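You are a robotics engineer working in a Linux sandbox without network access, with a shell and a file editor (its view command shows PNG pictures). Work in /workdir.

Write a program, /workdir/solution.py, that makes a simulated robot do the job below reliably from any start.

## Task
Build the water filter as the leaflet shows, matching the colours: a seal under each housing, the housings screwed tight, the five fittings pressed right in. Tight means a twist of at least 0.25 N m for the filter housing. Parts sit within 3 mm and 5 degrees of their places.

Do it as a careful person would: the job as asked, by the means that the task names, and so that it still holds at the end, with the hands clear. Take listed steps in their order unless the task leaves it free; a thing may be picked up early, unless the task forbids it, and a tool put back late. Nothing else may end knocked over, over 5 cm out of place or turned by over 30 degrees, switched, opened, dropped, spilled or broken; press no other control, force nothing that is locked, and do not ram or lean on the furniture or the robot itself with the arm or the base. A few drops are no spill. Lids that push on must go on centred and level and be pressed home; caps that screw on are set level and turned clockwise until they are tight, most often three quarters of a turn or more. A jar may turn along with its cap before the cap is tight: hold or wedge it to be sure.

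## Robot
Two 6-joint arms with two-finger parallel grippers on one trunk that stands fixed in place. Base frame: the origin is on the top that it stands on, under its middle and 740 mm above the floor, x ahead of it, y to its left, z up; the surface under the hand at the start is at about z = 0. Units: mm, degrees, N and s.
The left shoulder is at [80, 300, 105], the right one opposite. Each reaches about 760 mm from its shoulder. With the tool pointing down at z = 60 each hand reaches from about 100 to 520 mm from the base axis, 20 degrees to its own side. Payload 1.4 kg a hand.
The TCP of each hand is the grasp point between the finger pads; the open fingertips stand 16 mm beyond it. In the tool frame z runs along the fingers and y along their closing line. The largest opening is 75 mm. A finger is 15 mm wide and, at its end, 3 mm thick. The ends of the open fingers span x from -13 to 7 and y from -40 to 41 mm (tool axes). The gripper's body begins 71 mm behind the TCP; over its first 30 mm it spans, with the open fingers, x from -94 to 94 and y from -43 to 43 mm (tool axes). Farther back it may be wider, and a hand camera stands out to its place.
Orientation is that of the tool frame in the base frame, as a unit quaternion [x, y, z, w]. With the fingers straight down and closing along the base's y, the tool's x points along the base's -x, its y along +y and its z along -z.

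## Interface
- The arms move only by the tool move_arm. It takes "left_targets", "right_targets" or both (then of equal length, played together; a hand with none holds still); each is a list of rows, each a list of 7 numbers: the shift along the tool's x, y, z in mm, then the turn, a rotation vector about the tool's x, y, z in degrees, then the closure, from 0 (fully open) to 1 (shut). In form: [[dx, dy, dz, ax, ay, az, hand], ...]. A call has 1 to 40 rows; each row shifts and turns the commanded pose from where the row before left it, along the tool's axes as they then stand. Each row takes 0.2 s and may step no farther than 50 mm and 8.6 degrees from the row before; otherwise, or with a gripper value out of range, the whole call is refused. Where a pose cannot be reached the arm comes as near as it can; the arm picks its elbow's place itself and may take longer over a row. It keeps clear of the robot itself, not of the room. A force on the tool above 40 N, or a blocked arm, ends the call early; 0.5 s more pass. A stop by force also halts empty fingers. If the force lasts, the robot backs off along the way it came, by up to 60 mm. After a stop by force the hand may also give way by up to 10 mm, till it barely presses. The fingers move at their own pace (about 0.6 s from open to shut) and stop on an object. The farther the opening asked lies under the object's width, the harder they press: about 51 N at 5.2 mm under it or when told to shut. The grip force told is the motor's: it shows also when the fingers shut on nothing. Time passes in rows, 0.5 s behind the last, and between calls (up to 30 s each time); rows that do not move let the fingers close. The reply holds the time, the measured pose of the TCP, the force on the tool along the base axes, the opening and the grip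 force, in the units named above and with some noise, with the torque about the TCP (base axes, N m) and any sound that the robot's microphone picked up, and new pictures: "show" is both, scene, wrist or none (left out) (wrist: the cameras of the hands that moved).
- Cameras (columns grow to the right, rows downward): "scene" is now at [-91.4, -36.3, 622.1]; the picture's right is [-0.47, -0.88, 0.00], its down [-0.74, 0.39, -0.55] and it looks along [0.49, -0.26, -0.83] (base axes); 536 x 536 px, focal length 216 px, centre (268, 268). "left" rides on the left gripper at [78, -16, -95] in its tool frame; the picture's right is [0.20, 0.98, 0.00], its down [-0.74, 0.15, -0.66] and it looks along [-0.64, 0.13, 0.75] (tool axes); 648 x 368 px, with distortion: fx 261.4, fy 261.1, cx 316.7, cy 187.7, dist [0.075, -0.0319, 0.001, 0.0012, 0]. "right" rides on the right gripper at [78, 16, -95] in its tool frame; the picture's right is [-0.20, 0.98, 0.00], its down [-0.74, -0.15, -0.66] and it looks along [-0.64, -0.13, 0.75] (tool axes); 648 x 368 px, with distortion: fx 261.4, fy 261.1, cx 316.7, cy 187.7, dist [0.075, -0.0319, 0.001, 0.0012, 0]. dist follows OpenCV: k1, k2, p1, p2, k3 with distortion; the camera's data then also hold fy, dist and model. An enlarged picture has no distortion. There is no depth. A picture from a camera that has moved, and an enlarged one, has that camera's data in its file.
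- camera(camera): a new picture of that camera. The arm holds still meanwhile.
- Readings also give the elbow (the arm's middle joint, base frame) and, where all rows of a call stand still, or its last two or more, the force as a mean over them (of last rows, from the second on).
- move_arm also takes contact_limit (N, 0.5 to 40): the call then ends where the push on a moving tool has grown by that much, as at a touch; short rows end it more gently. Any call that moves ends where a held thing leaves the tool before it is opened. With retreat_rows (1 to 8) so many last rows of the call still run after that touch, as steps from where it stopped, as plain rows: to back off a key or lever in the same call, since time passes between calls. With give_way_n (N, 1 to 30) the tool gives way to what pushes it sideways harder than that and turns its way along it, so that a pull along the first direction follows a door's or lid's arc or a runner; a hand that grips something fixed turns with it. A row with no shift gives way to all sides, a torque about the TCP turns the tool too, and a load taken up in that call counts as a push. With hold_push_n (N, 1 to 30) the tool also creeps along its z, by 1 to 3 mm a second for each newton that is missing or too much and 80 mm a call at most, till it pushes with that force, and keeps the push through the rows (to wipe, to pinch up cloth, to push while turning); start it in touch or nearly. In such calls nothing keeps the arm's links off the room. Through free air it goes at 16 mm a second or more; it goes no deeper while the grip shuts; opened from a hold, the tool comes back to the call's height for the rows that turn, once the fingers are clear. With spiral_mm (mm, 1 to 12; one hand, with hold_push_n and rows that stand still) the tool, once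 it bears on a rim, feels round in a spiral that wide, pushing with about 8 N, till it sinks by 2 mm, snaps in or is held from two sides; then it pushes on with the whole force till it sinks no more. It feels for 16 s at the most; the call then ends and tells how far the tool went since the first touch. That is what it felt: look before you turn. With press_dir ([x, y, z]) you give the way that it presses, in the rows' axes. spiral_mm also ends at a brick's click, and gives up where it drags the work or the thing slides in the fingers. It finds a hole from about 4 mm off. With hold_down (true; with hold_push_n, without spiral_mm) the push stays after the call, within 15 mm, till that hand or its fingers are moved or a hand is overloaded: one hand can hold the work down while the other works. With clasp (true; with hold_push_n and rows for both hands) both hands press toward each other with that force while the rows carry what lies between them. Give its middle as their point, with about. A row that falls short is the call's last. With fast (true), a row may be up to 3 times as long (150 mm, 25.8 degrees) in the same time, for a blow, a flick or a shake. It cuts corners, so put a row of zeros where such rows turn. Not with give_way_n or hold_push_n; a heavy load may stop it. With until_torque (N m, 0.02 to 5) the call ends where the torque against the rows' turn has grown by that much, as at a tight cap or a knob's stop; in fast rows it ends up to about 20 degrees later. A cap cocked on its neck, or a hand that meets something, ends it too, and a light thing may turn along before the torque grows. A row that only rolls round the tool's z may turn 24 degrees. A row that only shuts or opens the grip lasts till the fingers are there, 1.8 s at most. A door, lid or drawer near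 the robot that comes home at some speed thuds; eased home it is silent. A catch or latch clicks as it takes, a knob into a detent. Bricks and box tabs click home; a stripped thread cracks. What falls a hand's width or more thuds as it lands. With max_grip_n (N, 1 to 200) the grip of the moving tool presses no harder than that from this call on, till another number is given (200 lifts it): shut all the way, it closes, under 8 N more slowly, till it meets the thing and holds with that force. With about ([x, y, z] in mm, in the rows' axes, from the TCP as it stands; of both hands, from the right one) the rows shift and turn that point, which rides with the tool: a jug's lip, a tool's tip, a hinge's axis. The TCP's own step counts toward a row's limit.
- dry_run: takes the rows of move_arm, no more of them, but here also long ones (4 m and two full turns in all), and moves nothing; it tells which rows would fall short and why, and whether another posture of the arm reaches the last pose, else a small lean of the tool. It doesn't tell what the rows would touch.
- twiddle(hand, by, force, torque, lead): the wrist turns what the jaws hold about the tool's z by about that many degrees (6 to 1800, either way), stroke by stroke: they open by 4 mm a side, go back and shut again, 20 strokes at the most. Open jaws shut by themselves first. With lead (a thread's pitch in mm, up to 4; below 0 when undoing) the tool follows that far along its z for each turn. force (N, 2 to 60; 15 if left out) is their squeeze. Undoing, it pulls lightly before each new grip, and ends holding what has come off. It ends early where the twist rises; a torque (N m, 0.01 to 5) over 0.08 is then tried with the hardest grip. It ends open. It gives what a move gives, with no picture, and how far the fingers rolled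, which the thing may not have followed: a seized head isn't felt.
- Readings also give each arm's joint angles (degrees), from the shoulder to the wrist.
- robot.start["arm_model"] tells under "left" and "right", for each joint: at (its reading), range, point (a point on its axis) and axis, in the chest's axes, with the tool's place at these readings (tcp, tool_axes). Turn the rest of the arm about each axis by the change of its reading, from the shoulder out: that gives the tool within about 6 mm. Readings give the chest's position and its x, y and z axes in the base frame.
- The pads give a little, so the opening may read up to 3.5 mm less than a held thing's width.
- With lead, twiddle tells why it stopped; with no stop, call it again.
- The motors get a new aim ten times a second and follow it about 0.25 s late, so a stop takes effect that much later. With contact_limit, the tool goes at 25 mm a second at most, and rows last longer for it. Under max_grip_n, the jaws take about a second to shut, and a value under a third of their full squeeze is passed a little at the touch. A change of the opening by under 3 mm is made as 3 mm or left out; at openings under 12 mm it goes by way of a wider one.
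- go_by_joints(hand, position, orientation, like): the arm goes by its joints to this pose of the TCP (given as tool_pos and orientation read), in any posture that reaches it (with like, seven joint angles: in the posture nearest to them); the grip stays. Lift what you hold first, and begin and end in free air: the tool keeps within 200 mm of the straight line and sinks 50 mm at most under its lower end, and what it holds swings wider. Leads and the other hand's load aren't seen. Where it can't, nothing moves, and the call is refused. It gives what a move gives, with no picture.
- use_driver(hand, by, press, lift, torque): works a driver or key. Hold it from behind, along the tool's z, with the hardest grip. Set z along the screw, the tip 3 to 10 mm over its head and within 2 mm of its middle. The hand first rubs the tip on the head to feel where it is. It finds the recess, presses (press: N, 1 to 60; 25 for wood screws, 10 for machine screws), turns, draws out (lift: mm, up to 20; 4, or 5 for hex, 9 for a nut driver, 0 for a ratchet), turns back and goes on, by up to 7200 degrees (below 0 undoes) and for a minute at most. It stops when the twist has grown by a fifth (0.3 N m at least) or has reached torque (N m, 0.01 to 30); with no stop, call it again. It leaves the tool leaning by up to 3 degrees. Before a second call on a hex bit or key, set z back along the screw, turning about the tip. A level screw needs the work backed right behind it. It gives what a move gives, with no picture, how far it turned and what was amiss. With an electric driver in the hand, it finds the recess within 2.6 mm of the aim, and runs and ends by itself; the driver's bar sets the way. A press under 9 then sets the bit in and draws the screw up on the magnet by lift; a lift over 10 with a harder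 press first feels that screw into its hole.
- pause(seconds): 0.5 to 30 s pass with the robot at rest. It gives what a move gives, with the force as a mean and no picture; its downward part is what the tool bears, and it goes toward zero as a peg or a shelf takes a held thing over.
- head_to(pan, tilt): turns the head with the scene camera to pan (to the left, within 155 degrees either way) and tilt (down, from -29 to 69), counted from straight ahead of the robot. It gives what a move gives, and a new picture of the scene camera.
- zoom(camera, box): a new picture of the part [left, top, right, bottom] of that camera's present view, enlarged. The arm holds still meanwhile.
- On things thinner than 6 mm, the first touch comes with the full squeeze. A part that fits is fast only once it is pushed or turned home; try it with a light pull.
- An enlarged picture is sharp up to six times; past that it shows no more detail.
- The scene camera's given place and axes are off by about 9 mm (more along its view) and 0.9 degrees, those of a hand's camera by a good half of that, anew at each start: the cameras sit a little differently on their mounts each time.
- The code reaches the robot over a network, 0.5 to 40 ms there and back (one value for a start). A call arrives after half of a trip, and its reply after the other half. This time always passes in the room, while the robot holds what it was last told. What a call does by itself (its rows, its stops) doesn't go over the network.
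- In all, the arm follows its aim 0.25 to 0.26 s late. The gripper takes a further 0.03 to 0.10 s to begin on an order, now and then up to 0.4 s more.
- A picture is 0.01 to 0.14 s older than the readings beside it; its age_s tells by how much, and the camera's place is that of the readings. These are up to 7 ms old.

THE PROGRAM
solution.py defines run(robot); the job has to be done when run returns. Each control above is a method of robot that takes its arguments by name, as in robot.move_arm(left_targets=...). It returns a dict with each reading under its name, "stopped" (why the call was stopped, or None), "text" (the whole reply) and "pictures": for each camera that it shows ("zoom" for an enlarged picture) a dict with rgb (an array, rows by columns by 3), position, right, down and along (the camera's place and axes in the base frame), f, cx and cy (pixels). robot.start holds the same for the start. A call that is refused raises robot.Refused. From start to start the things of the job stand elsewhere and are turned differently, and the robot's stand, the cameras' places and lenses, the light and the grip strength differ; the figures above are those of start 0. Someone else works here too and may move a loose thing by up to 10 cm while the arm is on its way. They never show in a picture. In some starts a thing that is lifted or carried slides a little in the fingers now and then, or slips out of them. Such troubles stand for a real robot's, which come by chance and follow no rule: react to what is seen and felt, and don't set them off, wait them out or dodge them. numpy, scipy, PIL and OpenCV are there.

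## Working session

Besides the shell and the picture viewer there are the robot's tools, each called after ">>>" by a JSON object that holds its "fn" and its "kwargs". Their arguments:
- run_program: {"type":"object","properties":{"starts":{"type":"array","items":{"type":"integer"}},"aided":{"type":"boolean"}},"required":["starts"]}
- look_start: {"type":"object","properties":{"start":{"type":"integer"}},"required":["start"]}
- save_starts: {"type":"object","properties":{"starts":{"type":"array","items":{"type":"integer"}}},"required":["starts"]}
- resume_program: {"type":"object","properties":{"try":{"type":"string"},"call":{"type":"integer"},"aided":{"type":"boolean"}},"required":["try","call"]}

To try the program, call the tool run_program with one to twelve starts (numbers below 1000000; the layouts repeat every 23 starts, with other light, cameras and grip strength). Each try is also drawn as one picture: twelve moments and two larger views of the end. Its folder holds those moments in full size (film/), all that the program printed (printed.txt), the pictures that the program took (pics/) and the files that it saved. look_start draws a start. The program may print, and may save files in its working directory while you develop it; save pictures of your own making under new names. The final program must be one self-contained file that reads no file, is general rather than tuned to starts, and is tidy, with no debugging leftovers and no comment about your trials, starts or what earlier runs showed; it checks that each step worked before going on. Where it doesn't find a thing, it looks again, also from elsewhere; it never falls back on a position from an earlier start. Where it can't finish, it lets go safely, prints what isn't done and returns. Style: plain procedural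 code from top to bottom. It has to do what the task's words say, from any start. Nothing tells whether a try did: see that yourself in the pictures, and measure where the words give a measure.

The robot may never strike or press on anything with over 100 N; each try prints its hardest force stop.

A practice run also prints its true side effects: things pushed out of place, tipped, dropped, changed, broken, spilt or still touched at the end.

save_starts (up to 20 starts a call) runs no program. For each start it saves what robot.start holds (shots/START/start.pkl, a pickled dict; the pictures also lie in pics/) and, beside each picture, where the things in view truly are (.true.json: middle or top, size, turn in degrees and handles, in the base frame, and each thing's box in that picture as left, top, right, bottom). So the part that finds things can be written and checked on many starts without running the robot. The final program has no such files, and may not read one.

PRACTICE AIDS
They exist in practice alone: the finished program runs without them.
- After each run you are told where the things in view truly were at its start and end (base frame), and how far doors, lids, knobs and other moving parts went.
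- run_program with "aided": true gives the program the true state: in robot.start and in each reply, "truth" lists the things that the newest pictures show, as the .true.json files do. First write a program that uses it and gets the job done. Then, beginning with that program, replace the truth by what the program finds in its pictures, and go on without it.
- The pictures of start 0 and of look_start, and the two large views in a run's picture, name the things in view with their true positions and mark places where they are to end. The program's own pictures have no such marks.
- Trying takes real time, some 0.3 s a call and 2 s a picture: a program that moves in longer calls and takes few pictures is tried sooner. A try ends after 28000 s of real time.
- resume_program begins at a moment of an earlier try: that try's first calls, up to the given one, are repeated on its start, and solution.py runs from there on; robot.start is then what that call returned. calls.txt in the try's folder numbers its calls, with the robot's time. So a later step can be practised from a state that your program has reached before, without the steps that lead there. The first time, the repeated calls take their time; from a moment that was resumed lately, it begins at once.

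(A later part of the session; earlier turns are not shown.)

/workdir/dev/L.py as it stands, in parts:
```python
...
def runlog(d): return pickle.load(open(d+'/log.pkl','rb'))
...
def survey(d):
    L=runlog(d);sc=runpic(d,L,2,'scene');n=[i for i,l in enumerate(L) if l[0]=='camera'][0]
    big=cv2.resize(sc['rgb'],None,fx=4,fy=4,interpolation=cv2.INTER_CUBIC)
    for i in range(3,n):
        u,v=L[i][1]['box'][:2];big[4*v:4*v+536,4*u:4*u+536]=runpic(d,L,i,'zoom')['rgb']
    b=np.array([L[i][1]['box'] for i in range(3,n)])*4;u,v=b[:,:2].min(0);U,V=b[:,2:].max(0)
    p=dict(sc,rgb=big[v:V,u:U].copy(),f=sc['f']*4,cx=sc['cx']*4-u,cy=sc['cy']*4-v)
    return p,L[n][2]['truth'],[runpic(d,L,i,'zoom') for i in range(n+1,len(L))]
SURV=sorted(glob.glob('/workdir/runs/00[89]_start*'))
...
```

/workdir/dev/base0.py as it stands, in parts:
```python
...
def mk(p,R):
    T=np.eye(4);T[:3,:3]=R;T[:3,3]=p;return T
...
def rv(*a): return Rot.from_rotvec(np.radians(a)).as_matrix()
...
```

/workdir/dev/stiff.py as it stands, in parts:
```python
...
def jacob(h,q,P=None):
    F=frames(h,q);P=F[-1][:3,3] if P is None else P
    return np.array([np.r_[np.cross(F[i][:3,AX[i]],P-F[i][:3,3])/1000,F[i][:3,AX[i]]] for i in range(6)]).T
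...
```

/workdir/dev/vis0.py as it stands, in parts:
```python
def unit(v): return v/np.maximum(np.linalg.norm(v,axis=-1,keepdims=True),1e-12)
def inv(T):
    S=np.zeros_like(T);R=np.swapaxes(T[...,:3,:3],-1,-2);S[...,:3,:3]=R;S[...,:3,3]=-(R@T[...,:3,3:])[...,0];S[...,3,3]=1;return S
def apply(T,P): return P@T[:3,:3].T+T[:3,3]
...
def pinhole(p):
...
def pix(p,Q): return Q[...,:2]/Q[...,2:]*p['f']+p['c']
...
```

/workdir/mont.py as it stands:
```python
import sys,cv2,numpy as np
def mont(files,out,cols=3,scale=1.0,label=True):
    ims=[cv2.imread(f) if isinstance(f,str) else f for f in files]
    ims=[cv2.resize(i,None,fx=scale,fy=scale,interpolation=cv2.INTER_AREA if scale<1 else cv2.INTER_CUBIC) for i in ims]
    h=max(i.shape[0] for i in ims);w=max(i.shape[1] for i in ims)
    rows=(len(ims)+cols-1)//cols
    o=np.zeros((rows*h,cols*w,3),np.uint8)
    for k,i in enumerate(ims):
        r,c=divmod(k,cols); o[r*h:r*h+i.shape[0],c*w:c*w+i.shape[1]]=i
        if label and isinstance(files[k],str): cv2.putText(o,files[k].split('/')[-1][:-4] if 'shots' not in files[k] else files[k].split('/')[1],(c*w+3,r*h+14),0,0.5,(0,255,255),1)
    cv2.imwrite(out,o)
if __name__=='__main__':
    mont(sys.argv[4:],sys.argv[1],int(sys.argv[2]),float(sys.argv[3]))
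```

>>> {"fn": "run_program", "kwargs": {"starts": [13]}}

```text
start 13: the program ran to its end; ended at 101 s after 110 calls; force stops 0; side effects: none; picture: runs/010_start13/film.png
truly, at the start (base frame, mm): filter base middle [215.0, -94.0, 27.0], turned 178.0 degrees; seal ring middle [436.0, -13.0, 19.0], turned 91.0 degrees; sediment cartridge middle [398.0, 71.0, 48.0], turned -138.0 degrees; seal ring middle [438.0, -100.0, 19.0], turned 91.0 degrees; carbon cartridge middle [494.0, 102.0, 48.0], turned -139.0 degrees; seal ring middle [440.0, -187.0, 19.0], turned 91.0 degrees; resin cartridge middle [324.0, 68.0, 48.0], turned 56.0 degrees; filter housing middle [119.0, 154.0, 28.0], turned -145.0 degrees; filter housing middle [239.0, 65.0, 53.0], turned 121.0 degrees; filter housing middle [501.0, 190.0, 28.0], turned 22.0 degrees; inlet elbow middle [322.0, -409.0, 8.0], turned 10.0 degrees; pressure gauge middle [173.0, -274.0, 19.0], turned -111.0 degrees; drain bung middle [390.0, -404.0, 11.0], turned 36.0 degrees; tap knob middle [463.0, -425.0, 15.0], turned -38.0 degrees; swan spout middle [286.0, -355.0, 75.0], turned -84.0 degrees; pilot nozzle middle [398.0, 300.0, 38.0], turned 90.0 degrees
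truly, at the end (base frame, mm): filter base middle [215.0, -94.0, 27.0], turned 178.0 degrees; seal ring middle [436.0, -13.0, 19.0], turned 91.0 degrees; sediment cartridge middle [398.0, 71.0, 48.0], turned -138.0 degrees; seal ring middle [438.0, -100.0, 19.0], turned 91.0 degrees; carbon cartridge middle [494.0, 102.0, 48.0], turned -139.0 degrees; seal ring middle [440.0, -187.0, 19.0], turned 91.0 degrees; resin cartridge middle [324.0, 68.0, 48.0], turned 56.0 degrees; filter housing middle [119.0, 154.0, 28.0], turned -145.0 degrees; filter housing middle [239.0, 65.0, 53.0], turned 121.0 degrees; filter housing middle [501.0, 190.0, 28.0], turned 22.0 degrees; inlet elbow middle [322.0, -409.0, 8.0], turned 10.0 degrees; pressure gauge middle [173.0, -274.0, 19.0], turned -111.0 degrees; drain bung middle [390.0, -404.0, 11.0], turned 36.0 degrees; tap knob middle [463.0, -425.0, 15.0], turned -38.0 degrees; swan spout middle [286.0, -355.0, 75.0], turned -84.0 degrees; pilot nozzle middle [398.0, 300.0, 38.0], turned 90.0 degrees
```

```bash
cd /workdir; python3 - <<'E'
exec(open('dev/stiff.py').read().split('for d in')[0])
R=pickle.load(open(glob.glob('runs/010*/r.pkl')[0],'rb'));print(runlog(glob.glob('runs/010*')[0])[3][2]['right_orientation'])
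q0=R[0][1]
for k,(tag,b,q,T,C,f,t,s,tm) in enumerate(R):
    if tag in 'AP' and (k%2 or tag=='P'): print(tag,'%.1f'%np.degrees(b-q0)[0],np.degrees(q-q0),tm)
    if tag in 'BC': print(tag,round(C[2,3]),T[:3,3]-C[:3,3],np.degrees(b-q),f,jacob('right',q).T@np.r_[f,t],s or '')
E
```

```text
[-0.005, 0.968, 0.002, 0.25]
A 0.1 [ 0.07  0.81 -0.43  0.53  0.28 -0.18] 2.7
A 0.3 [0.29 0.48 0.26 0.28 0.27 0.17] 4.1
A 0.5 [0.36 0.57 0.2  0.36 0.4  0.15] 5.6
A 0.7 [0.58 0.62 0.57 0.38 0.6  0.32] 7.0
A 0.9 [0.89 0.52 0.82 0.45 0.63 0.52] 8.5
A 1.1 [0.88 0.68 0.72 0.76 0.71 0.43] 10.0
A 1.3 [1.2  0.76 0.97 0.72 1.03 0.95] 11.4
A 1.5 [1.33 0.88 1.37 0.7  1.04 1.11] 12.9
A 1.5 [1.48 1.29 1.39 1.16 1.23 1.33] 14.3
A 1.3 [1.55 1.33 1.33 1.2  1.11 1.25] 15.8
A 1.1 [1.25 1.26 1.42 1.06 1.17 1.2 ] 17.3
A 0.9 [1.18 1.26 1.43 0.94 1.19 1.13] 18.7
A 0.7 [0.81 1.33 1.25 1.07 1.1  0.86] 20.2
A 0.5 [0.79 1.18 1.09 0.81 0.92 0.77] 21.6
A 0.3 [0.56 0.93 1.03 0.79 0.7  0.72] 23.1
A 0.1 [0.38 0.87 0.59 0.61 0.59 0.38] 24.6
A -0.1 [0.21 0.83 0.44 0.59 0.31 0.13] 26.0
A -0.3 [-0.41  0.41  0.21  0.3   0.18 -0.21] 27.5
A -0.5 [-0.34  0.15  0.25  0.09 -0.27 -0.16] 28.9
A -0.7 [-0.61 -0.06 -0.07 -0.36 -0.15 -0.43] 30.5
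A -0.9 [-0.82 -0.12 -0.35 -0.24 -0.4  -0.72] 31.9
A -0.9 [-0.95 -0.33 -0.34 -0.39 -0.48 -0.89] 33.5
A -0.7 [-0.82 -0.41 -0.28 -0.47 -0.53 -0.89] 35.0
A -0.5 [-0.66 -0.39 -0.28 -0.51 -0.48 -0.84] 36.4
A -0.3 [-0.58 -0.36 -0.27 -0.43 -0.42 -0.62] 37.9
A -0.1 [-0.26 -0.27 -0.3  -0.36 -0.32 -0.39] 39.5
A 0.1 [-0.05 -0.31 -0.19 -0.34 -0.16 -0.25] 41.0
A 0.3 [ 0.36 -0.31 -0.03 -0.25 -0.2   0.05] 42.5
A 0.5 [ 0.36  0.03  0.3  -0.28  0.33  0.21] 43.9
A 0.7 [0.3  0.1  0.55 0.09 0.68 0.27] 45.5
A 0.9 [0.61 0.5  0.66 0.38 0.61 0.71] 47.0
A 1.1 [0.8  0.58 1.02 0.59 0.53 0.78] 48.6
A 1.3 [0.99 0.83 1.15 0.58 1.22 0.92] 50.0
A 1.5 [1.3  0.88 1.41 0.48 1.25 1.12] 51.5
P 1.6 [1.35 1.37 1.43 0.77 1.47 1.25] 53.8
P 1.6 [1.36 1.36 1.47 0.75 1.46 1.25] 55.3
P 1.6 [1.38 1.36 1.47 0.75 1.46 1.27] 56.8
B 30 [1.  0.  4.3] [-0.08  0.77  0.27 -0.36  0.11  0.26] [-0.5, 0.7, 2.3] [ 0.21 -0.48 -0.29  0.22  0.11  0.02] 
B 27 [ 0.3 -0.4  3.5] [-0.01  0.66  0.16 -0.37  0.08  0.34] [0.4, -0.1, 1.5] [-0.03 -0.36 -0.39 -0.   -0.04 -0.01] 
B 24 [ 0.9 -0.1  3.7] [-0.12  0.64  0.25 -0.35  0.21  0.23] [0.2, -0.4, 1.3] [-0.08 -0.29 -0.27  0.05 -0.09 -0.05] 
B 21 [ 1.4 -0.2  3.9] [-0.08  0.57  0.39 -0.41  0.21  0.26] [0.2, 0.7, 1.7] [ 0.2  -0.42 -0.42  0.01  0.11  0.  ] 
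B 18 [ 1.1 -0.1  3.3] [-0.11  0.59  0.22 -0.26  0.21  0.23] [-0.3, 0.7, 1.5] [ 0.24 -0.32 -0.2   0.13  0.13 -0.02] 
B 15 [ 0.9 -0.3  3.6] [-0.08  0.67  0.2  -0.32  0.21  0.26] [0.3, 0.2, 2.2] [ 0.08 -0.52 -0.5   0.04 -0.02 -0.03] 
B 12 [1.8 0.1 3.9] [-0.13  0.51  0.46 -0.43  0.21  0.22] [-0.3, -0.5, 2.1] [-0.08 -0.42 -0.22  0.22 -0.08 -0.05] 
B 10 [1.7 0.4 5.4] [-0.19  0.68  0.64 -0.77  0.21  0.16] [0.0, -0.8, 3.7] [-0.18 -0.81 -0.59  0.24 -0.17 -0.06] 
B 6 [1.9 0.1 9.2] [-0.12  1.04  1.16 -1.66  0.21  0.22] [0.5, 0.2, 7.6] [ 0.04 -1.75 -1.51  0.28  0.04 -0.  ] 
B 2 [ 1.9  0.2 13.1] [-0.14  1.45  1.65 -2.56  0.21  0.2 ] [1.2, 0.6, 10.8] [ 0.11 -2.56 -2.36  0.24  0.09  0.  ] 
B -2 [ 1.9  0.2 16.9] [-0.14  1.87  2.11 -3.44  0.21  0.2 ] [1.0, 0.0, 14.0] [-0.02 -3.28 -2.83  0.46  0.05 -0.03] 
B -6 [ 1.9  0.5 20.7] [-0.14  2.31  2.55 -4.3   0.1   0.21] [1.7, -0.2, 18.0] [-0.1  -4.24 -3.76  0.51 -0.01 -0.05] 
B -10 [ 1.7  0.5 24.6] [-0.14  2.81  2.95 -5.19  0.1   0.2 ] [2.3, 0.8, 19.2] [ 0.11 -4.57 -4.23  0.4   0.18  0.01] 
B -14 [ 1.8  0.2 28.3] [-0.08  3.25  3.37 -6.05  0.1   0.26] [3.1, 0.0, 23.5] [-0.12 -5.6  -5.21  0.47  0.05 -0.04] 
B -18 [ 0.8 -0.2 31.6] [-0.01  3.79  3.55 -6.88  0.08  0.22] [2.0, 0.2, 25.7] [-0.05 -6.01 -5.25  0.81  0.14  0.01] 
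B -22 [-0.1 -0.1 35. ] [-0.11  4.29  3.8  -7.77  0.17  0.12] [1.4, 0.3, 27.8] [ 0.02 -6.44 -5.42  1.04  0.19 -0.  ] 
B -26 [-0.2  0.  38.5] [-0.14  4.67  4.23 -8.69  0.15  0.2 ] [1.8, -1.0, 31.0] [-0.29 -7.25 -6.1   1.1  -0.05 -0.1 ] 
B -30 [-0.8 -0.3 41.2] [-0.05  4.9   4.6  -9.63  0.09  0.17] [2.5, -0.6, 31.8] [-0.26 -7.48 -6.43  1.02  0.02 -0.04] 
B -34 [-1.1 -0.2 44.2] [ -0.07   5.29   4.89 -10.43   0.07   0.16] [1.4, -0.6, 34.9] [-0.21 -8.04 -6.53  1.48  0.08 -0.04] 
C 30 [1.  2.4 3.2] [-0.15  0.39  0.28 -0.22 -0.44 -0.14] [0.1, 0.4, 1.9] [ 0.11 -0.57 -0.66 -0.21  0.06  0.03] 
C 27 [0.6 2.4 2.6] [-0.14  0.27  0.33 -0.37 -0.48 -0.16] [-0.2, 0.0, 1.3] [-0.   -0.28 -0.26  0.01  0.01  0.02] 
C 24 [1.4 2.4 3.2] [-0.12  0.25  0.46 -0.37 -0.47 -0.13] [-0.6, -0.3, 1.9] [-0.02 -0.47 -0.35  0.    0.02 -0.03] 
C 21 [1.2 2.4 2.9] [-0.12  0.19  0.49 -0.45 -0.49 -0.14] [0.7, 0.7, 1.4] [ 0.2  -0.43 -0.67 -0.26  0.12  0.04] 
C 18 [1.9 2.7 3.2] [-0.17  0.14  0.56 -0.37 -0.44 -0.17] [-0.6, 0.1, 1.3] [ 0.07 -0.26 -0.13  0.08  0.07  0.02] 
C 15 [1.6 2.7 3.4] [-0.17  0.18  0.64 -0.59 -0.5  -0.07] [0.4, 0.7, 2.2] [ 0.2  -0.67 -0.83 -0.29  0.13  0.06] 
C 12 [1.4 2.8 3.8] [-0.19  0.29  0.65 -0.71 -0.48 -0.09] [0.9, -0.5, 2.0] [-0.18 -0.62 -0.86 -0.33 -0.09 -0.03] 
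C 10 [1.5 2.6 5.5] [-0.15  0.52  0.89 -1.18 -0.47 -0.17] [-1.2, 0.6, 4.9] [ 0.23 -1.27 -1.04 -0.13  0.08  0.02] 
C 6 [1.5 2.6 9.3] [-0.15  1.07  1.39 -2.24 -0.47 -0.17] [-3.2, -0.6, 10.6] [-0.07 -2.82 -2.09 -0.24 -0.07 -0.  ] 
C 2 [ 1.5  2.4 13. ] [-0.12  1.71  1.74 -3.12 -0.47 -0.13] [-4.9, 0.3, 14.2] [ 0.29 -3.72 -2.64 -0.22  0.12  0.05] 
C -2 [ 1.5  2.3 16.7] [-0.1   2.3   2.2  -4.16 -0.49 -0.11] [-8.2, -0.4, 18.9] [ 0.23 -4.85 -2.94  0.04  0.04  0.  ] 
C -6 [ 1.4  2.3 20.5] [-0.07  3.24  2.13 -4.55 -0.55 -0.09] [-11.2, -1.7, 22.7] [-0.07 -5.66 -2.99  0.36 -0.17 -0.07] 
C -10 [ 0.7  2.2 22.5] [-0.14  3.71  2.31 -5.32 -0.42 -0.12] [-11.7, 0.2, 25.7] [ 0.53 -6.5  -3.8   0.11  0.14  0.05] 
C -14 [ 0.2  2.3 25.4] [-0.1   4.36  2.5  -6.15 -0.55 -0.12] [-13.8, -1.0, 29.5] [ 0.27 -7.43 -4.18  0.21 -0.01 -0.03] 
C -18 [ 0.2  2.2 29.2] [-0.08  5.05  2.92 -7.25 -0.56 -0.1 ] [-18.3, -2.4, 33.2] [-0.01 -8.11 -3.68  0.85 -0.16 -0.06] 
```

```bash
cd /workdir; cat > /tmp/col.py <<'E'
exec(open('dev/L.py').read())
S=[survey(d) for d in SURV];CAM=pickle.load(open('/tmp/cam.pkl','rb'));rng=np.random.default_rng(0)
out={}
for (p,T,Z),sh in zip(S,CAM):
    p=pinhole(p);p['T'][:3,3]+=sh;Ti=inv(p['T']);im=cv2.GaussianBlur(p['rgb'].astype('f'),(0,0),1.)
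    def at(P):
        uv=np.clip(np.round(pix(p,apply(Ti,np.array(P,float)))).astype(int),0,np.array(im.shape[1::-1])-1);return im[uv[:,1],uv[:,0]]
    t=[t for t in T if t['name']=='filter base'][0];B=mk(t['centre'][:2]+[0],rv(0,0,t['yaw']))
    white=np.median(at(apply(B,np.c_[rng.uniform(-120,120,200),rng.uniform(-25,-5,200),np.full(200,30)])),0)
    tab=at(np.c_[rng.uniform(0,230,300),rng.uniform(-220,100,300),np.zeros(300)]);table=np.median(tab,0)
    def add(k,v): out.setdefault(k,[]).append(np.log(v+4)-np.log(table+4))
    out.setdefault('T',[]).append(np.log(table+4)[None]);add('white',white[None]);add('table',tab[tab[:,2]>tab[:,0]*1.2])
    for t in T:
        c=np.array(t['centre']);n=t['name'];j=rng.uniform(-1,1,(60,3))
        if 'cartridge' in n: add(n[:5],at(c+j*[7,7,35]))
        if n in('drain bung','tap knob','inlet elbow'): add(n[:5],at(c+j*3))
        a=rng.uniform(0,7,60)
        if n=='seal ring': add('seal',at(c+np.c_[26.5*np.cos(a),26.5*np.sin(a),0*a+2]));add('wood',at(c+j*[10,10,0]+[0,0,2]))
        if n=='pressure gauge': add('dial',at(c+j*[7,7,0]+[0,0,18]))
        if n=='filter housing' and t['tilt']==90:
            d=np.array([np.cos(np.radians(t['yaw'])),np.sin(np.radians(t['yaw'])),0]);v=unit(p['position']-c);v=unit(v-d*(v@d))
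            add('clear',at(c+28*v+d*j[:,:1]*25+j[::-1]*5));add('cap',at(c+28*v+d*46+j*2))
        if n=='swan spout': add('rack',at(c*[1,1,0]+[100,30,20]+j*[50,20,0]));add('wall',at(c+[0,-200,50]+j*[100,0,30]))
for k,v in out.items():
    v=np.concatenate(v);f=np.c_[v[:,0]-v[:,1],v[:,2]-v[:,1],v.max(1)]
    print('%6s'%k,*[np.percentile(f[:,i],[8,50,92]) for i in range(3)])
E
python3 /tmp/col.py
```

```text
     T [-0.32 -0.28 -0.23] [0.09 0.11 0.16] [4.49 4.69 4.87]
 white [0.12 0.17 0.21] [-0.18 -0.14 -0.11] [0.35 0.47 0.57]
 table [-0.07  0.    0.08] [-0.05 -0.    0.07] [-0.41  0.04  0.22]
  seal [0.5  0.89 1.01] [-0.28 -0.17 -0.08] [-0.3  -0.06  0.09]
  wood [0.34 0.38 0.43] [-0.54 -0.49 -0.43] [0.11 0.3  0.45]
 sedim [0.18 0.24 0.34] [-0.98 -0.88 -0.8 ] [0.16 0.41 0.63]
 carbo [0.04 0.1  0.18] [-0.11 -0.04  0.01] [-1.2  -0.94 -0.75]
 resin [0.6  0.68 0.76] [-0.9  -0.74 -0.62] [0.02 0.34 0.63]
 clear [-0.25 -0.16 -0.08] [0.13 0.17 0.22] [-0.03  0.21  0.46]
   cap [-0.44 -0.33 -0.02] [0.2  0.36 0.42] [-0.01  0.18  0.42]
 inlet [-0.43 -0.26  0.03] [-0.03  0.45  0.56] [-0.7  -0.19  0.11]
  dial [0.14 0.19 0.25] [-0.18 -0.14 -0.1 ] [0.28 0.55 0.7 ]
 drain [0.82 1.13 1.31] [-0.25 -0.19 -0.11] [0.06 0.25 0.42]
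 tap k [-0.72 -0.58  0.15] [-0.78 -0.64 -0.45] [-0.6  -0.21  0.02]
  rack [0.35 0.4  0.44] [-0.55 -0.5  -0.45] [0.2  0.37 0.51]
  wall [0.14 0.19 0.23] [-0.2  -0.16 -0.11] [0.15 0.47 0.61]
```

```bash
mkdir -p /workdir/src; cd /workdir/src; cat > a_geometry.py <<'E'
"""Builds the water filter: seals, cartridges, housings and fittings, in the leaflet's order.

Units are mm, rad and N. A pose is a 4x4 matrix; most helpers also take stacks of them.
"""
import cv2
import numpy as np
from scipy.spatial.transform import Rotation

DEG = np.pi / 180
UP = np.array([0., 0., 1.])
RNG = np.random.default_rng(0)


# ---------------------------------------------------------------- poses

def unit(v):
    return v / np.maximum(np.linalg.norm(v, axis=-1, keepdims=True), 1e-12)


def size(v):
    return np.linalg.norm(v, axis=-1)


def wrap(angle):
    return (angle + np.pi) % (2 * np.pi) - np.pi


def shift(x, y, z):
    x, y, z = np.broadcast_arrays(x, y, z)
    T = np.zeros(x.shape + (4, 4)) + np.eye(4)
    T[..., 0, 3], T[..., 1, 3], T[..., 2, 3] = x, y, z
    return T


def turn(axis, angle):
    angle = np.asarray(angle, float)
    i, j = (axis + 1) % 3, (axis + 2) % 3
    T = np.zeros(angle.shape + (4, 4)) + np.eye(4)
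    T[..., i, i] = T[..., j, j] = np.cos(angle)
    T[..., j, i] = np.sin(angle)
    T[..., i, j] = -T[..., j, i]
    return T


def inv(T):
    S = np.zeros_like(T) + np.eye(4)
    S[..., :3, :3] = np.swapaxes(T[..., :3, :3], -1, -2)
    S[..., :3, 3:] = -S[..., :3, :3] @ T[..., :3, 3:]
    return S


def apply(T, points):
    return np.asarray(points, float) @ T[:3, :3].T + T[:3, 3]


def twist(v):
    """The pose made of a shift v[:3] and a rotation vector v[3:]."""
    v = np.array(v, float)
    T = shift(v[..., 0], v[..., 1], v[..., 2])
    T[..., :3, :3] = Rotation.from_rotvec(v[..., 3:].reshape(-1, 3)).as_matrix().reshape(v.shape[:-1] + (3, 3))
    return T


def untwist(T):
    w = Rotation.from_matrix(T[..., :3, :3].reshape(-1, 3, 3)).as_rotvec().reshape(T.shape[:-2] + (3,))
    return np.concatenate([T[..., :3, 3], w], -1)


def angle_between(a, b):
    return np.arccos(np.clip((a * b).sum(-1), -1, 1))


# ---------------------------------------------------------------- the arms

SIDE = {'right': 1, 'left': -1}
AXES = [2, 1, 1, 1, 2, 0]
LINKS = [shift(0, 0, 0), shift(20, 0, 105), shift(0, 0, 264), shift(245, 0, 60), shift(74, 0, 0), shift(0, 0, 0)]
TOOL = shift(166.3, 0, -44) @ turn(1, 90 * DEG)
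LOW = np.radians([-140, -88, -88, -88, -88, -118])
HIGH = np.radians([140, 118, 85, 88, 88, 118])
MASSES = [(1, 1.5, (0, 0, 130)), (2, 1., (120, 0, 50)), (3, .45, (50, 0, 30)), (4, .4, (20, 0, 0)), (5, .7, (80, 0, -20))]
PARK = np.radians([0, -30, -20, 50, 0, 0])


def frames(hand, q):
    """The frames of the six joints and of the tool."""
    T, out = shift(60, -300 * SIDE[hand], 0), []
    for i in range(6):
        T = T @ LINKS[i] @ turn(AXES[i], q[..., i])
        out.append(T)
    return out + [T @ TOOL]


def forward(hand, q):
    return frames(hand, q)[6]


def inverse(hand, T):
    """Joint angles for tool poses, and the room left to the nearest limit (below 0: out of reach)."""
    x, y, z = T[..., :3, 0], T[..., :3, 1], T[..., :3, 2]
    wrist = T[..., :3, 3] - 166.3 * z - 44 * x - [60, -300 * SIDE[hand], 105]
    q1 = np.arctan2(wrist[..., 1], wrist[..., 0])
    c, s = np.cos(q1), np.sin(q1)
    q5 = np.arcsin(np.clip(z[..., 1] * c - z[..., 0] * s, -1, 1))
    pitch = np.arctan2(-z[..., 2], z[..., 0] * c + z[..., 1] * s)
    radius = size(wrist[..., :2])
    out, high = radius - 20 - 74 * np.cos(pitch), wrist[..., 2] + 74 * np.sin(pitch)
    span, fore = np.hypot(out, high), np.hypot(245, 60)
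    at_shoulder = (264 ** 2 + span ** 2 - fore ** 2) / (2 * 264 * span)
    at_elbow = (264 ** 2 + fore ** 2 - span ** 2) / (2 * 264 * fore)
    q2 = np.arctan2(out, high) - np.arccos(np.clip(at_shoulder, -1, 1))
    q3 = np.pi / 2 - np.arccos(np.clip(at_elbow, -1, 1)) + np.arctan2(60, 245)
    top = np.stack([np.sin(pitch) * c, np.sin(pitch) * s, np.cos(pitch)], -1)
    q6 = np.arctan2((y * top).sum(-1), -(x * top).sum(-1))
    q = np.stack([q1, q2, q3, wrap(pitch - q2 - q3), q5, q6], -1)
    room = np.minimum(np.minimum(q - LOW, HIGH - q).min(-1), (radius - 50) / 300)
    return q, np.where(abs(at_shoulder) > 1, -1, np.minimum(room, 78 * DEG - abs(q5)))


def jacobian(hand, q, point):
    """How a point on the tool (m) and the tool's turn (rad) follow each joint; a row for each joint."""
    F = frames(hand, q)
    axes = np.stack([F[i][..., :3, AXES[i]] for i in range(6)], -2)
    arms = np.stack([point - F[i][..., :3, 3] for i in range(6)], -2)
    return np.concatenate([np.cross(axes, arms) / 1000, axes], -1)


def gravity_load(hand, q):
    F, load = frames(hand, q), np.zeros(6)
    for link, mass, centre in MASSES:
        load[:link + 1] -= 9.81 * mass * jacobian(hand, q, apply(F[link], centre))[:link + 1, 2]
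    return load
E
cat > b_shapes.py <<'E'


# ---------------------------------------------------------------- the things of the job

# Colours as log(R/G), log(B/G) and a range of log brightness, all counted from the table's.
TINTS = {'table': (0, 0, -.62, .6), 'white': (.17, -.15, -.3, 2), 'black': (.1, -.05, -4, -.7),
         'red': (.85, -.17, -2, 2), 'orange': (.68, -.74, -2, 2), 'yellow': (.24, -.86, -2, 2),
         'wood': (.39, -.49, -2, 2), 'green': (-.42, -.55, -2, 2), 'blue': (-.27, .36, -2, 2),
         'clear': (-.16, .17, -.5, 2)}
COLOURS = list(TINTS) + ['brass', 'chrome']
PASSES_FOR = {'brass': ('wood', 'yellow', 'orange'), 'clear': ('clear', 'blue'), 'chrome': tuple(TINTS)}
MATCH = np.array([[tint in PASSES_FOR.get(colour, (colour,)) for tint in TINTS] for colour in COLOURS], 'f')


def quads(rings, colour):
    faces = np.stack([rings[:-1, :-1], rings[:-1, 1:], rings[1:, 1:], rings[1:, :-1]], 2).reshape(-1, 4, 3)
    return faces, np.full(len(faces), COLOURS.index(colour))


def lathe(profile, colour, T=np.eye(4), sides=24):
    r, z = np.array(profile, float).T[..., None]
    a = np.linspace(0, 2 * np.pi, sides + 1)
    return quads(apply(T, np.stack([r * np.cos(a), r * np.sin(a), z + 0 * a], -1)), colour)


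def block(low, high, colour):
    square = [(1, 0), (1, 1), (0, 1), (0, 0), (1, 0)]
    rings = np.array([[(.5, .5, 0)] * 5, [(*s, 0) for s in square], [(*s, 1) for s in square], [(.5, .5, 1)] * 5])
    return quads(low + rings * np.subtract(high, low), colour)


def tube(path, radius, colour):
    """A pipe along a path in the y-z plane."""
    steps = unit(np.diff(path, axis=0))
    side = np.cross(unit(np.r_[steps[:1], steps[1:] + steps[:-1], steps[-1:]]), [1, 0, 0])
    a = np.linspace(0, 2 * np.pi, 17)[:, None]
    rings = path[:, None] + radius * (np.cos(a) * [1, 0, 0] + np.sin(a) * side[:, None])
    return quads(np.r_[0 * rings[:1] + path[0], rings, 0 * rings[:1] + path[-1]], colour)


def mesh(*pieces):
    """Faces with their normals and colours, and the edges between them."""
    faces, colour = (np.concatenate(x) for x in zip(*pieces))
    normal = unit(np.cross(faces[:, 2] - faces[:, 0], faces[:, 3] - faces[:, 1]))
    corners, waiting, shared = np.round(faces * 50 + .123).astype(int), {}, []
    for face in range(len(faces)):
        for k in range(4):
            a, b = corners[face, k].tobytes(), corners[face, (k + 1) % 4].tobytes()
            if a != b and (b, a) in waiting:
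                shared.append((face, k, waiting.pop((b, a))))
            else:
                waiting[a, b] = face
    one, k, other = np.array(shared).T
    return dict(faces=faces, normal=normal, colour=colour, one=one, other=other,
                start=faces[one, k], end=faces[one, (k + 1) % 4],
                crease=((normal[one] * normal[other]).sum(1) < .65) | (colour[one] != colour[other]))


def can(radius, z0, z1, T=np.eye(4)):
    """A cylinder as an obstacle: its pose and half sizes."""
    return T @ shift(0, 0, (z0 + z1) / 2), np.array([radius, (z1 - z0) / 2])


def box(low, high):
    return shift(*np.add(low, high) / 2), np.subtract(high, low) / 2


def stem(radius):
    return [(0, 0), (radius - .8, 0), (radius, .8), (radius, 15)]


def shape(pieces, solids, key, grain, rests, grips=(), is_round=True):
    """A kind of thing. Its z axis points up when it is mounted, from its lowest point.

    key is the colour it is sought by and grain the step of that search; rests are the ways it can
    lie, as (tilt, spin) in degrees; grips are the places to hold it, as (height, width).
    """
    m = mesh(*pieces)
    points = m['faces'].reshape(-1, 3)
    poses = [turn(1, tilt * DEG) @ turn(2, spin * DEG) for tilt, spin in rests]
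    m.update(pieces=pieces, solids=solids, key=COLOURS.index(key), grain=grain, grips=grips, round=is_round,
             centre=np.array([0, 0, points[:, 2].max() / 2]), height=points[:, 2].max(),
             reach=size(np.ptp(points, axis=0)) / 2,
             rests=[shift(0, 0, -apply(T, points)[:, 2].min()) @ T for T in poses])
    return m


def cartridge(colour):
    profile = [(5.6, 0), (18.1, 0), (18.1, 8), (17.6, 8.1), (17.6, 86.9), (18.1, 87), (18.1, 95), (5.6, 95), (5.6, 0)]
    return shape([lathe(profile, colour, sides=32)], [can(18, 0, 95)], colour, 4,
                 [(0, 0), (90, 0)], [(80, 36), (65, 36), (50, 36)])


NECKS = {colour: shift(87 * (k - 1), 30.5, 0) for k, colour in enumerate(['yellow', 'black', 'orange'])}
SOCKETS = {name: (shift(54 * (k - 2), -45.45, 0), colour, bore) for k, (name, colour, bore) in enumerate(
    [('elbow', 'blue', 5.05), ('gauge', 'black', 4.65), ('bung', 'red', 6.), ('knob', 'green', 3.75), ('spout', 'chrome', 6.9)])}
DECK, NECK_TOP, SPIGOT_TOP, SOCKET_TOP = 30., 44.8, 53., 47.8
NOZZLE = shift(0, 0, 31) @ turn(0, 90 * DEG)
BEND = np.linspace(0, np.pi, 13)
SWAN = np.r_[[(0, 0, 35)], np.c_[0 * BEND, 30 * np.cos(BEND) - 30, 100.5 + 30 * np.sin(BEND)], [(0, -60, 90)]]

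SHAPES = {
    'base': shape(
        [lathe([(19.5, DECK), (22.7, DECK), (22.7, NECK_TOP), (19.5, NECK_TOP), (19.5, DECK)], colour, T, 32)
         for colour, T in NECKS.items()]
        + [lathe([(4.95, DECK), (4.95, 50), (3, SPIGOT_TOP), (0, SPIGOT_TOP)], colour, T, 16) for colour, T in NECKS.items()]
        + [lathe([(11.45, DECK), (11.45, SOCKET_TOP), (bore, SOCKET_TOP), (bore, DECK)], colour, T)
           for T, colour, bore in SOCKETS.values()],
        [box((-135, -68, 0), (135, 68, DECK))] + [can(22.7, 0, NECK_TOP, T) for T in NECKS.values()]
        + [can(5, 0, SPIGOT_TOP, T) for T in NECKS.values()] + [can(11.5, 0, SOCKET_TOP, T) for T, _, _ in SOCKETS.values()],
        'red', 3, [], is_round=False),
    'rack': shape([block((-100, -42, 0), (100, 42, 24), 'wood')], [box((-100, -42, 0), (100, 42, 24))],
                  'wood', 6, [(0, 0)], is_round=False),
    'board': shape([block((-122, -35, 0), (122, 35, 5), 'wood')],
                   [box((-122, -35, 0), (122, 35, 5))] + [can(26, 0, 16, shift(x, 0, 0)) for x in (-87, 0, 87)],
                   'wood', 6, [(0, 0)], is_round=False),
    'seal': shape([lathe([(24.3, 0), (29, 0), (29, 5), (24.3, 5), (24.3, 0)], 'red', sides=32)], [can(29, 0, 5)],
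                  'red', 2.2, [(0, 0)], [(2.5, 58)]),
    'yellow': cartridge('yellow'), 'black': cartridge('black'), 'orange': cartridge('orange'),
    'housing': shape(
        [lathe([(24.1, 14), (24.1, 0), (28.4, 0), (28.4, 14), (27.8, 14.1)], 'blue', sides=32),
         lathe([(27.8, 14.1), (27.8, 92)], 'clear', sides=32),
         lathe([(27.8, 92), (27.8, 103), (24.7, 106), (0, 106)], 'blue', sides=32),
         lathe([(0, 92), (24.1, 92), (24.1, 14)], 'clear', sides=32)],
        [can(28.3, 0, 106)], 'clear', 5, [(0, 0), (90, 0), (180, 0)], [(90, 56), (72, 56), (55, 56)]),
    'elbow': shape(
        [lathe(stem(4.75) + [(8.9, 15), (8.9, 36.6), (5.9, 41), (0, 41)], 'blue'),
         lathe([(6.3, 0), (6.3, 23.2), (5.4, 24.2), (0, 24.2)], 'blue', NOZZLE)],
        [can(4.75, 0, 15), can(9, 15, 41), can(6.3, 0, 24.2, NOZZLE)], 'blue', 2.2,
        [(90, 0), (90, 180)], [(30, 18)], False),
    'gauge': shape(
        [lathe(stem(4.25) + [(6, 15), (6, 21)], 'brass'), lathe([(6, 21), (17, 21), (17, 37), (15.3, 37)], 'black', sides=32),
         lathe([(15.3, 37), (0, 37)], 'white', sides=32)],
        [can(5, 0, 21), can(17, 21, 37)], 'black', 2.2, [(0, 0), (90, 0), (58, 0), (180, 0)], [(29, 34)]),
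    'bung': shape([lathe(stem(5.45) + [(10, 15), (10, 29.5), (7.5, 32), (0, 32)], 'red')],
                  [can(5.5, 0, 15), can(10.3, 15, 32)], 'red', 2.2, [(90, 0), (72, 0), (0, 0), (180, 0)], [(23, 20.5)]),
    'knob': shape(
        [lathe(stem(3.3), 'brass'), lathe([(3.3, 15), (8.9, 15), (8.9, 21), (0, 21)], 'green'),
         lathe([(0, 21), (15, 21), (15, 34.3), (12.1, 38), (0, 38)], 'green', sides=6)],
        [can(3.3, 0, 15), can(9, 15, 21), can(15, 21, 38)], 'green', 2.2,
        [(90, 0), (90, 30), (60, 0), (60, 30), (180, 0)], [(28, 30)]),
    'spout': shape([lathe(stem(6.5) + [(10, 15), (10, 32), (7, 35), (0, 35)], 'chrome'), tube(SWAN, 5.5, 'chrome')],
                   [can(6.5, 0, 15), can(10, 15, 35), can(5.5, 35, 110), box((-5.5, -65, 100), (5.5, 0, 136))], 'chrome', 3,
                   [(90, 0), (90, 180)], [(95, 11), (70, 11), (48, 11)], False),
}
SHAPES['base']['rests'] = [np.eye(4)]
E
cat > c_vision.py <<'E'


# ---------------------------------------------------------------- pictures

def picture(raw):
    """An undistorted picture with a colour label for each pixel; 'read' is the camera's pose as told."""
    rgb, f, centre = raw['rgb'], raw['f'], np.array([raw['cx'], raw['cy']]) - .5
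    if 'dist' in raw:
        lens, ideal = (np.array([[f, 0, centre[0]], [0, fy, centre[1]], [0, 0, 1]]) for fy in (raw['fy'], f))
        maps = cv2.initUndistortRectifyMap(lens, np.array(raw['dist'], float), None, ideal, rgb.shape[1::-1], cv2.CV_32FC1)
        rgb = cv2.remap(rgb, *maps, cv2.INTER_CUBIC, borderMode=cv2.BORDER_REPLICATE)
    pose = shift(*raw['position'])
    pose[:3, :3] = Rotation.from_matrix(np.c_[raw['right'], raw['down'], raw['along']]).as_matrix()
    image = cv2.GaussianBlur(rgb.astype('f'), (0, 0), .7)
    log = np.log(cv2.GaussianBlur(image, (0, 0), .7) + 4)
    tint = np.dstack([log[..., 0] - log[..., 1], log[..., 2] - log[..., 1], log.max(2)])
    some, table = tint[::4, ::4].reshape(-1, 3), np.array([-.28, .11, 4.7], 'f')
    for _ in range(3):
        like = (size(some[:, :2] - table[:2]) < .1) & (some[:, 2] > 4.1)
        if like.mean() > .06:
            table = (np.median(some[like], 0) * 3 + [-.28, .11, 4.7]).astype('f') / 4
    u, v, light = cv2.split(tint - table)
    label, best = np.zeros(u.shape, np.uint8), np.full(u.shape, np.inf, 'f')
    for k, (u0, v0, dark, bright) in enumerate(TINTS.values()):
        miss = (u - u0) ** 2 + (v - v0) ** 2 + (light - np.clip(light, dark, bright)) ** 2
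        label[miss < best] = k
        best = np.minimum(best, miss)
    return dict(image=image, label=label, f=f, centre=centre, read=pose, pose=pose)


def pixel(p, points):
    return points[..., :2] / np.maximum(points[..., 2:], 1) * p['f'] + p['centre']


def labels(p, uv):
    u, v = np.moveaxis(np.round(uv).astype(int), -1, 0)
    return p['label'][np.clip(v, 0, len(p['label']) - 1), np.clip(u, 0, p['label'].shape[1] - 1)]


def in_view(p, uv, border=4):
    return ((uv > border) & (uv < np.array(p['label'].shape[::-1]) - 1 - border)).all(-1)


def on_plane(p, uv, z):
    """Where the rays through the pixels uv come down to the height z."""
    ray = np.concatenate([(uv - p['centre']) / p['f'], np.ones(uv.shape[:-1] + (1,))], -1) @ p['pose'][:3, :3].T
    return p['pose'][:3, 3] + ray * (z - p['pose'][2, 3]) / np.minimum(ray[..., 2:], -1e-3)


def hidden(points, faces):
    """Which points lie behind one of the faces, all in the camera's frame."""
    normal = np.cross(faces[:, 2] - faces[:, 0], faces[:, 3] - faces[:, 1])
    level = (normal * faces[:, 0]).sum(1)
    faces, normal, level = faces[level < 0], normal[level < 0], level[level < 0]
    nearer = points - .4 * unit(points)
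    behind = nearer @ normal.T < level
    for side in np.cross(faces, np.roll(faces, -1, 1)).transpose(1, 0, 2):
        behind &= nearer @ side.T <= 0
    return behind.any(1)


def outline(m, T, p, screens=(), count=220):
    """Points on the visible edges of mesh m at pose T in the camera's frame, with their outward normals."""
    facing = ((inv(T)[:3, 3] - m['faces'][:, 0]) * m['normal']).sum(1) > 0
    one, other = facing[m['one']], facing[m['other']]
    a, b = apply(T, m['start']), apply(T, m['end'])
    edge = np.nonzero(((one != other) | (one & m['crease'])) & (a[:, 2] > 15) & (b[:, 2] > 15)
                      & in_view(p, pixel(p, (a + b) / 2), -300))[0]
    along = pixel(p, b[edge]) - pixel(p, a[edge])
    ends = np.r_[0, np.cumsum(size(along))]
    step = np.clip(ends[-1] / count, 2.5, 9 if count > 100 else 99)
    marks = np.arange(step / 2, ends[-1], step)
    k = np.searchsorted(ends, marks) - 1
    edge, part = edge[k], (marks - ends[k]) / (ends[k + 1] - ends[k])
    points = a[edge] + part[:, None] * (b[edge] - a[edge])
    normal = unit(along[k])[:, ::-1] * [-1, 1] * np.where(one[edge], 1, -1)[:, None]
    seen = in_view(p, pixel(p, points))
    seen[seen] = ~hidden(points[seen], np.concatenate([apply(T, m['faces']), *screens]))
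    edge = edge[seen]
    return dict(points=apply(inv(T), points[seen]), normal=normal[seen], rim=(one != other)[edge], share=seen.sum() / max(len(seen), 1),
                colour=m['colour'][np.where(one, m['one'], m['other'])[edge]], step=step)


def find_edges(p, uv, c, reach):
    """For each point of an outline: the offset to the likeliest edge across it, and how sure that is."""
    h = max(.5, reach / 14)
    s = np.arange(-reach - 2 * h, reach + 2.1 * h, h)
    line = (uv[:, None] + c['normal'][:, None] * s[:, None]).astype('f')
    aside = (c['normal'][:, None, ::-1] * [1, -1]).astype('f')
    values = sum(cv2.remap(p['image'], line + k * aside, None, cv2.INTER_LINEAR, borderMode=cv2.BORDER_REPLICATE) for k in (-1, 0, 1))
    slope = size(values[:, 2:] - values[:, :-2]) / (6 * h)
    depth = c['normal'][:, None] * max(2, reach / 5)
    inside, outside = (MATCH[c['colour'][:, None], labels(p, line[:, 2:-2] + k * depth)] for k in (-1, 1))
    fit = (.12 + .88 * inside) * (1 - .4 * outside * c['rim'][:, None])
    peak = (slope[:, 1:-1] >= slope[:, :-2]) & (slope[:, 1:-1] > slope[:, 2:])
    best = (np.sqrt(slope[:, 1:-1]) * peak * fit * np.exp(-(s[2:-2] / reach) ** 2)).argmax(1)
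    row = np.arange(len(best))
    before, at, after = (slope[row, best + k] for k in range(3))
    offset = s[best + 2] + h * np.clip(.5 * (before - after) / np.minimum(before - 2 * at + after, -1e-6), -1, 1)
    return offset, np.clip((at - 1.2) / 4, 0, 1) * peak[row, best] * (.2 + .8 * inside[row, best])


def belief(T, centre, spread, spins=False):
    """Information on a thing's own twist, from spreads (mm, degrees) along the axes that T is given in."""
    R = T[:3, :3]
    A = np.block([[R, R @ np.cross(np.eye(3), centre).T], [np.zeros((3, 3)), R]])
    A[:, 5] *= not spins
    A /= (np.array(spread) * [1, 1, 1, DEG, DEG, DEG])[:, None]
    return A.T @ A


def track(m, T, p, reaches, screens=(), prior=np.zeros((6, 6)), believed=None):
    """Fits mesh m to the picture's edges, from pose T in the camera's frame; reaches are search widths in mm.

    Returns the pose, the share of the outline that was found, and the information on the pose.
    """
    believed, score, info = T if believed is None else believed, 0., np.zeros((6, 6))
    for reach in reaches:
        c = outline(m, T, p, screens)
        if len(c['points']) < 12:
            return T, 0., np.zeros((6, 6))
        points, normal = c['points'], c['normal']
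        at = apply(T, points)
        scale = p['f'] / np.median(at[:, 2])
        offset, sure = find_edges(p, pixel(p, at), c, max(reach * scale, 2))
        target = (pixel(p, at) * normal).sum(1) + offset
        slack = max(.7, .3 * scale, reach * scale / 4)
        for _ in range(4):
            at = apply(T, points)
            miss = target - (pixel(p, at) * normal).sum(1)
            pull = np.c_[normal, -(normal * at[:, :2]).sum(1) / at[:, 2]] * p['f'] / at[:, 2:] @ T[:3, :3]
            J = np.c_[pull, np.cross(points, pull)]
            weight = sure / (1 + (miss / slack) ** 2) ** 2
            JW = J.T * weight * min(1, c['step'] / 4) / (1 + (.3 * scale) ** 2)
            info = JW @ J
            damping = np.diag([.02] * 3 + [100] * 3)
            T = T @ twist(np.linalg.solve(info + prior + damping, JW @ miss - prior @ untwist(inv(believed) @ T)))
        score = np.average(sure * np.exp(-(miss / slack / 1.5) ** 2), weights=1 + c['rim'])
    return T, score, info


def settle(kind, T, p, reaches, screens=(), spread=(50, 50, 1.5, 2, 2, 90)):
    """Fits a thing that rests near the pose T; poses are in the base frame."""
    m, view = SHAPES[kind], inv(p['pose'])
    T, score, _ = track(m, view @ T, p, reaches, screens, belief(T, m['centre'], spread, m['round']))
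    return p['pose'] @ T, score


def patches(m, p, near, within):
    """Groups of pixels where a thing's middle may be, going by its colour."""
    mask = MATCH[m['key']][p['label']].astype(np.uint8)
    mask = cv2.morphologyEx(mask, cv2.MORPH_OPEN, np.ones((3, 3), np.uint8))
    count, groups, stats, middles = cv2.connectedComponentsWithStats(mask)
    for k in np.argsort(-stats[1:, 4]) + 1:
        spot = on_plane(p, middles[k], m['centre'][2])
        scale = p['f'] / apply(inv(p['pose']), spot)[2]
        if stats[k, 4] < (min(m['reach'], 40) * scale / 2.2) ** 2:
            continue
        v, u = np.nonzero(groups[stats[k, 1]:, stats[k, 0]:][:stats[k, 3], :stats[k, 2]] == k)
        area = np.zeros(stats[k, 3:1:-1], np.uint8)
        cv2.fillConvexPoly(area, cv2.convexHull(np.c_[u, v].astype(np.int32)), 1)
        step = max(1, int(m['grain'] * scale * .8))
        uv = np.argwhere(area[::step, ::step])[:, ::-1] * step + stats[k, :2]
        spots = on_plane(p, uv, m['centre'][2])
        uv = uv[(size(spots[:, :2] - near) < within) & (spots[:, 0] < 690)]
        for piece in np.array_split(uv, 1 + len(uv) // 1500):
            if len(piece):
                yield piece


def detect(kind, p, near=(300, -200), within=560, screens=(), floors=(0,), tries=8):
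    """Likely poses of a thing in a picture, with their scores, the best first."""
    m, view, guesses = SHAPES[kind], inv(p['pose']), []
    anchor = m['faces'][m['colour'] == m['key']].mean((0, 1)) if kind != 'housing' else m['centre']
    for uv in patches(m, p, near, within):
        for floor in floors:
            for rest in m['rests']:
                steps = 1 if m['round'] and abs(rest[2, 2]) > .99 else int(np.clip(m['reach'] * 3.5 / m['grain'], 18, 90))
                spots = on_plane(p, uv, floor + apply(rest, anchor)[2])
                middle = spots.mean(0)
                for yaw in np.arange(steps) * 2 * np.pi / steps:
                    T = turn(2, yaw) @ rest
                    T = shift(*middle - apply(T, anchor)) @ T
                    c = outline(m, view @ T, p, screens, 90)
                    if c['rim'].sum() < 10:
                        continue
                    at = apply(view @ T, c['points']) + ((spots - middle) @ view[:3, :3].T)[:, None]
                    edge, depth = pixel(p, at), c['normal'] * m['grain'] * .7 * p['f'] / at[0, 0, 2]
                    inside, outside = (MATCH[c['colour'], labels(p, edge + k * depth)] for k in (-1, 1))
                    fit = (inside * (1 - .7 * outside * c['rim']) * in_view(p, edge)).mean(1)
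                    guesses.append((fit.max(), shift(*spots[fit.argmax()] - middle) @ T))
    found, tried = [], []
    for fit, T in sorted(guesses, key=lambda g: -g[0]):
        middle = apply(T, m['centre'])
        close = [S for S in tried if size(apply(S, m['centre']) - middle) < m['reach'] * .6]
        if len(close) >= 5 or any(size(untwist(inv(S) @ T)[3:]) < 25 * DEG for S in close):
            continue
        if fit < .2 or len(tried) >= tries:
            break
        tried.append(T)
        found.append(settle(kind, T, p, m['grain'] * np.array([2.2, 1.5, 1, .6, .3]), screens,
                            (50, 50, 3, 3, 3, 90))[::-1])
    return sorted(found, key=lambda g: -g[0])
E
cat > ../dev/M.py <<'E'
import sys,glob,pickle,time,json;sys.path.insert(0,'/workdir')
for _f in sorted(glob.glob('/workdir/src/*.py')): exec(compile(open(_f).read(),_f,'exec'))
from mont import mont
np.set_printoptions(precision=2,suppress=True,linewidth=200)
def runlog(d): return pickle.load(open(d+'/log.pkl','rb'))
def runpic(d,L,i,cam):
    p=dict(L[i][2]['pictures'][cam]);f=f'{d}/pics/{i:03d}_{cam}.png';p['rgb']=cv2.imread(f)[...,::-1].copy();return p
def old_survey(d):
    L=runlog(d);sc=runpic(d,L,2,'scene');n=[i for i,l in enumerate(L) if l[0]=='camera'][0]
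    big=cv2.resize(sc['rgb'],None,fx=4,fy=4,interpolation=cv2.INTER_CUBIC)
    for i in range(3,n):
        u,v=L[i][1]['box'][:2];t=runpic(d,L,i,'zoom')['rgb'];o=big[4*v:4*v+536,4*u:4*u+536];o[:]=np.clip(t*(o.mean((0,1))/t.mean((0,1))),0,255)
    b=np.array([L[i][1]['box'] for i in range(3,n)])*4;u,v=b[:,:2].min(0);U,V=b[:,2:].max(0)
    return dict(sc,rgb=big[v:V,u:U].copy(),f=sc['f']*4,cx=sc['cx']*4-u,cy=sc['cy']*4-v),L[n][2]['truth']
SURV=sorted(glob.glob('/workdir/runs/00[89]_start*'))
KIND={'filter base':'base','seal ring':'seal','sediment cartridge':'yellow','carbon cartridge':'black','resin cartridge':'orange','filter housing':'housing','inlet elbow':'elbow','pressure gauge':'gauge','drain bung':'bung','tap knob':'knob','swan spout':'spout'}
def show(p,g=1.4): return np.clip(p['image'][...,::-1]*g,0,255).astype(np.uint8)
def paint(im,p,m,Tc,col=(0,255,255),z=1,screens=()):
    c=outline(m,Tc,p,screens,600)
    for u in (pixel(p,apply(Tc,c['points']))+.5)*z-.5: cv2.circle(im,tuple(np.round(u).astype(int).tolist()),1 if z>1 else 0,col,-1)
def crop(p,m,Tc,n=260,screens=(),pad=1.4):
    uv=pixel(p,apply(Tc,m['faces'].reshape(-1,3)));w=min(np.ptp(uv,axis=0).max()*pad,700);c=(uv.min(0)+uv.max(0))/2;z=n/w
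    A=np.array([[z,0,n/2-z*c[0]],[0,z,n/2-z*c[1]]]);im=cv2.warpAffine(show(p),A,(n,n),flags=cv2.INTER_CUBIC)
    for u in pixel(p,apply(Tc,outline(m,Tc,p,screens,150)['points'])): cv2.circle(im,tuple(np.round(A@np.r_[u,1]).astype(int).tolist()),1,(0,255,255),-1)
    return im
PAL=np.array([(150,120,90),(255,255,255),(0,0,0),(0,0,220),(0,130,255),(0,230,230),(90,150,190),(0,170,0),(255,50,0),(255,200,120)],np.uint8)
E
cd ..; cat > /tmp/t1.py <<'E'
exec(open('dev/M.py').read())
ims=[]
for d in SURV[4:6]:
    raw,T=old_survey(d);t=time.time();p=picture(raw);print(time.time()-t)
    ims.append(cv2.resize(PAL[p['label']],None,fx=.45,fy=.45,interpolation=cv2.INTER_AREA))
for f in ['009_right','039_right']:
    j=json.load(open(f'runs/006_start1/pics/{f}.json'));j['rgb']=cv2.imread(f'runs/006_start1/pics/{f}.png')[...,::-1].copy();p=picture(j);ims.append(np.vstack([show(p),PAL[p['label']]])[:720])
mont(ims,'/tmp/a.png',2,.8)
E
python3 /tmp/t1.py
```

```text
0.5867660045623779
0.2563753128051758
```

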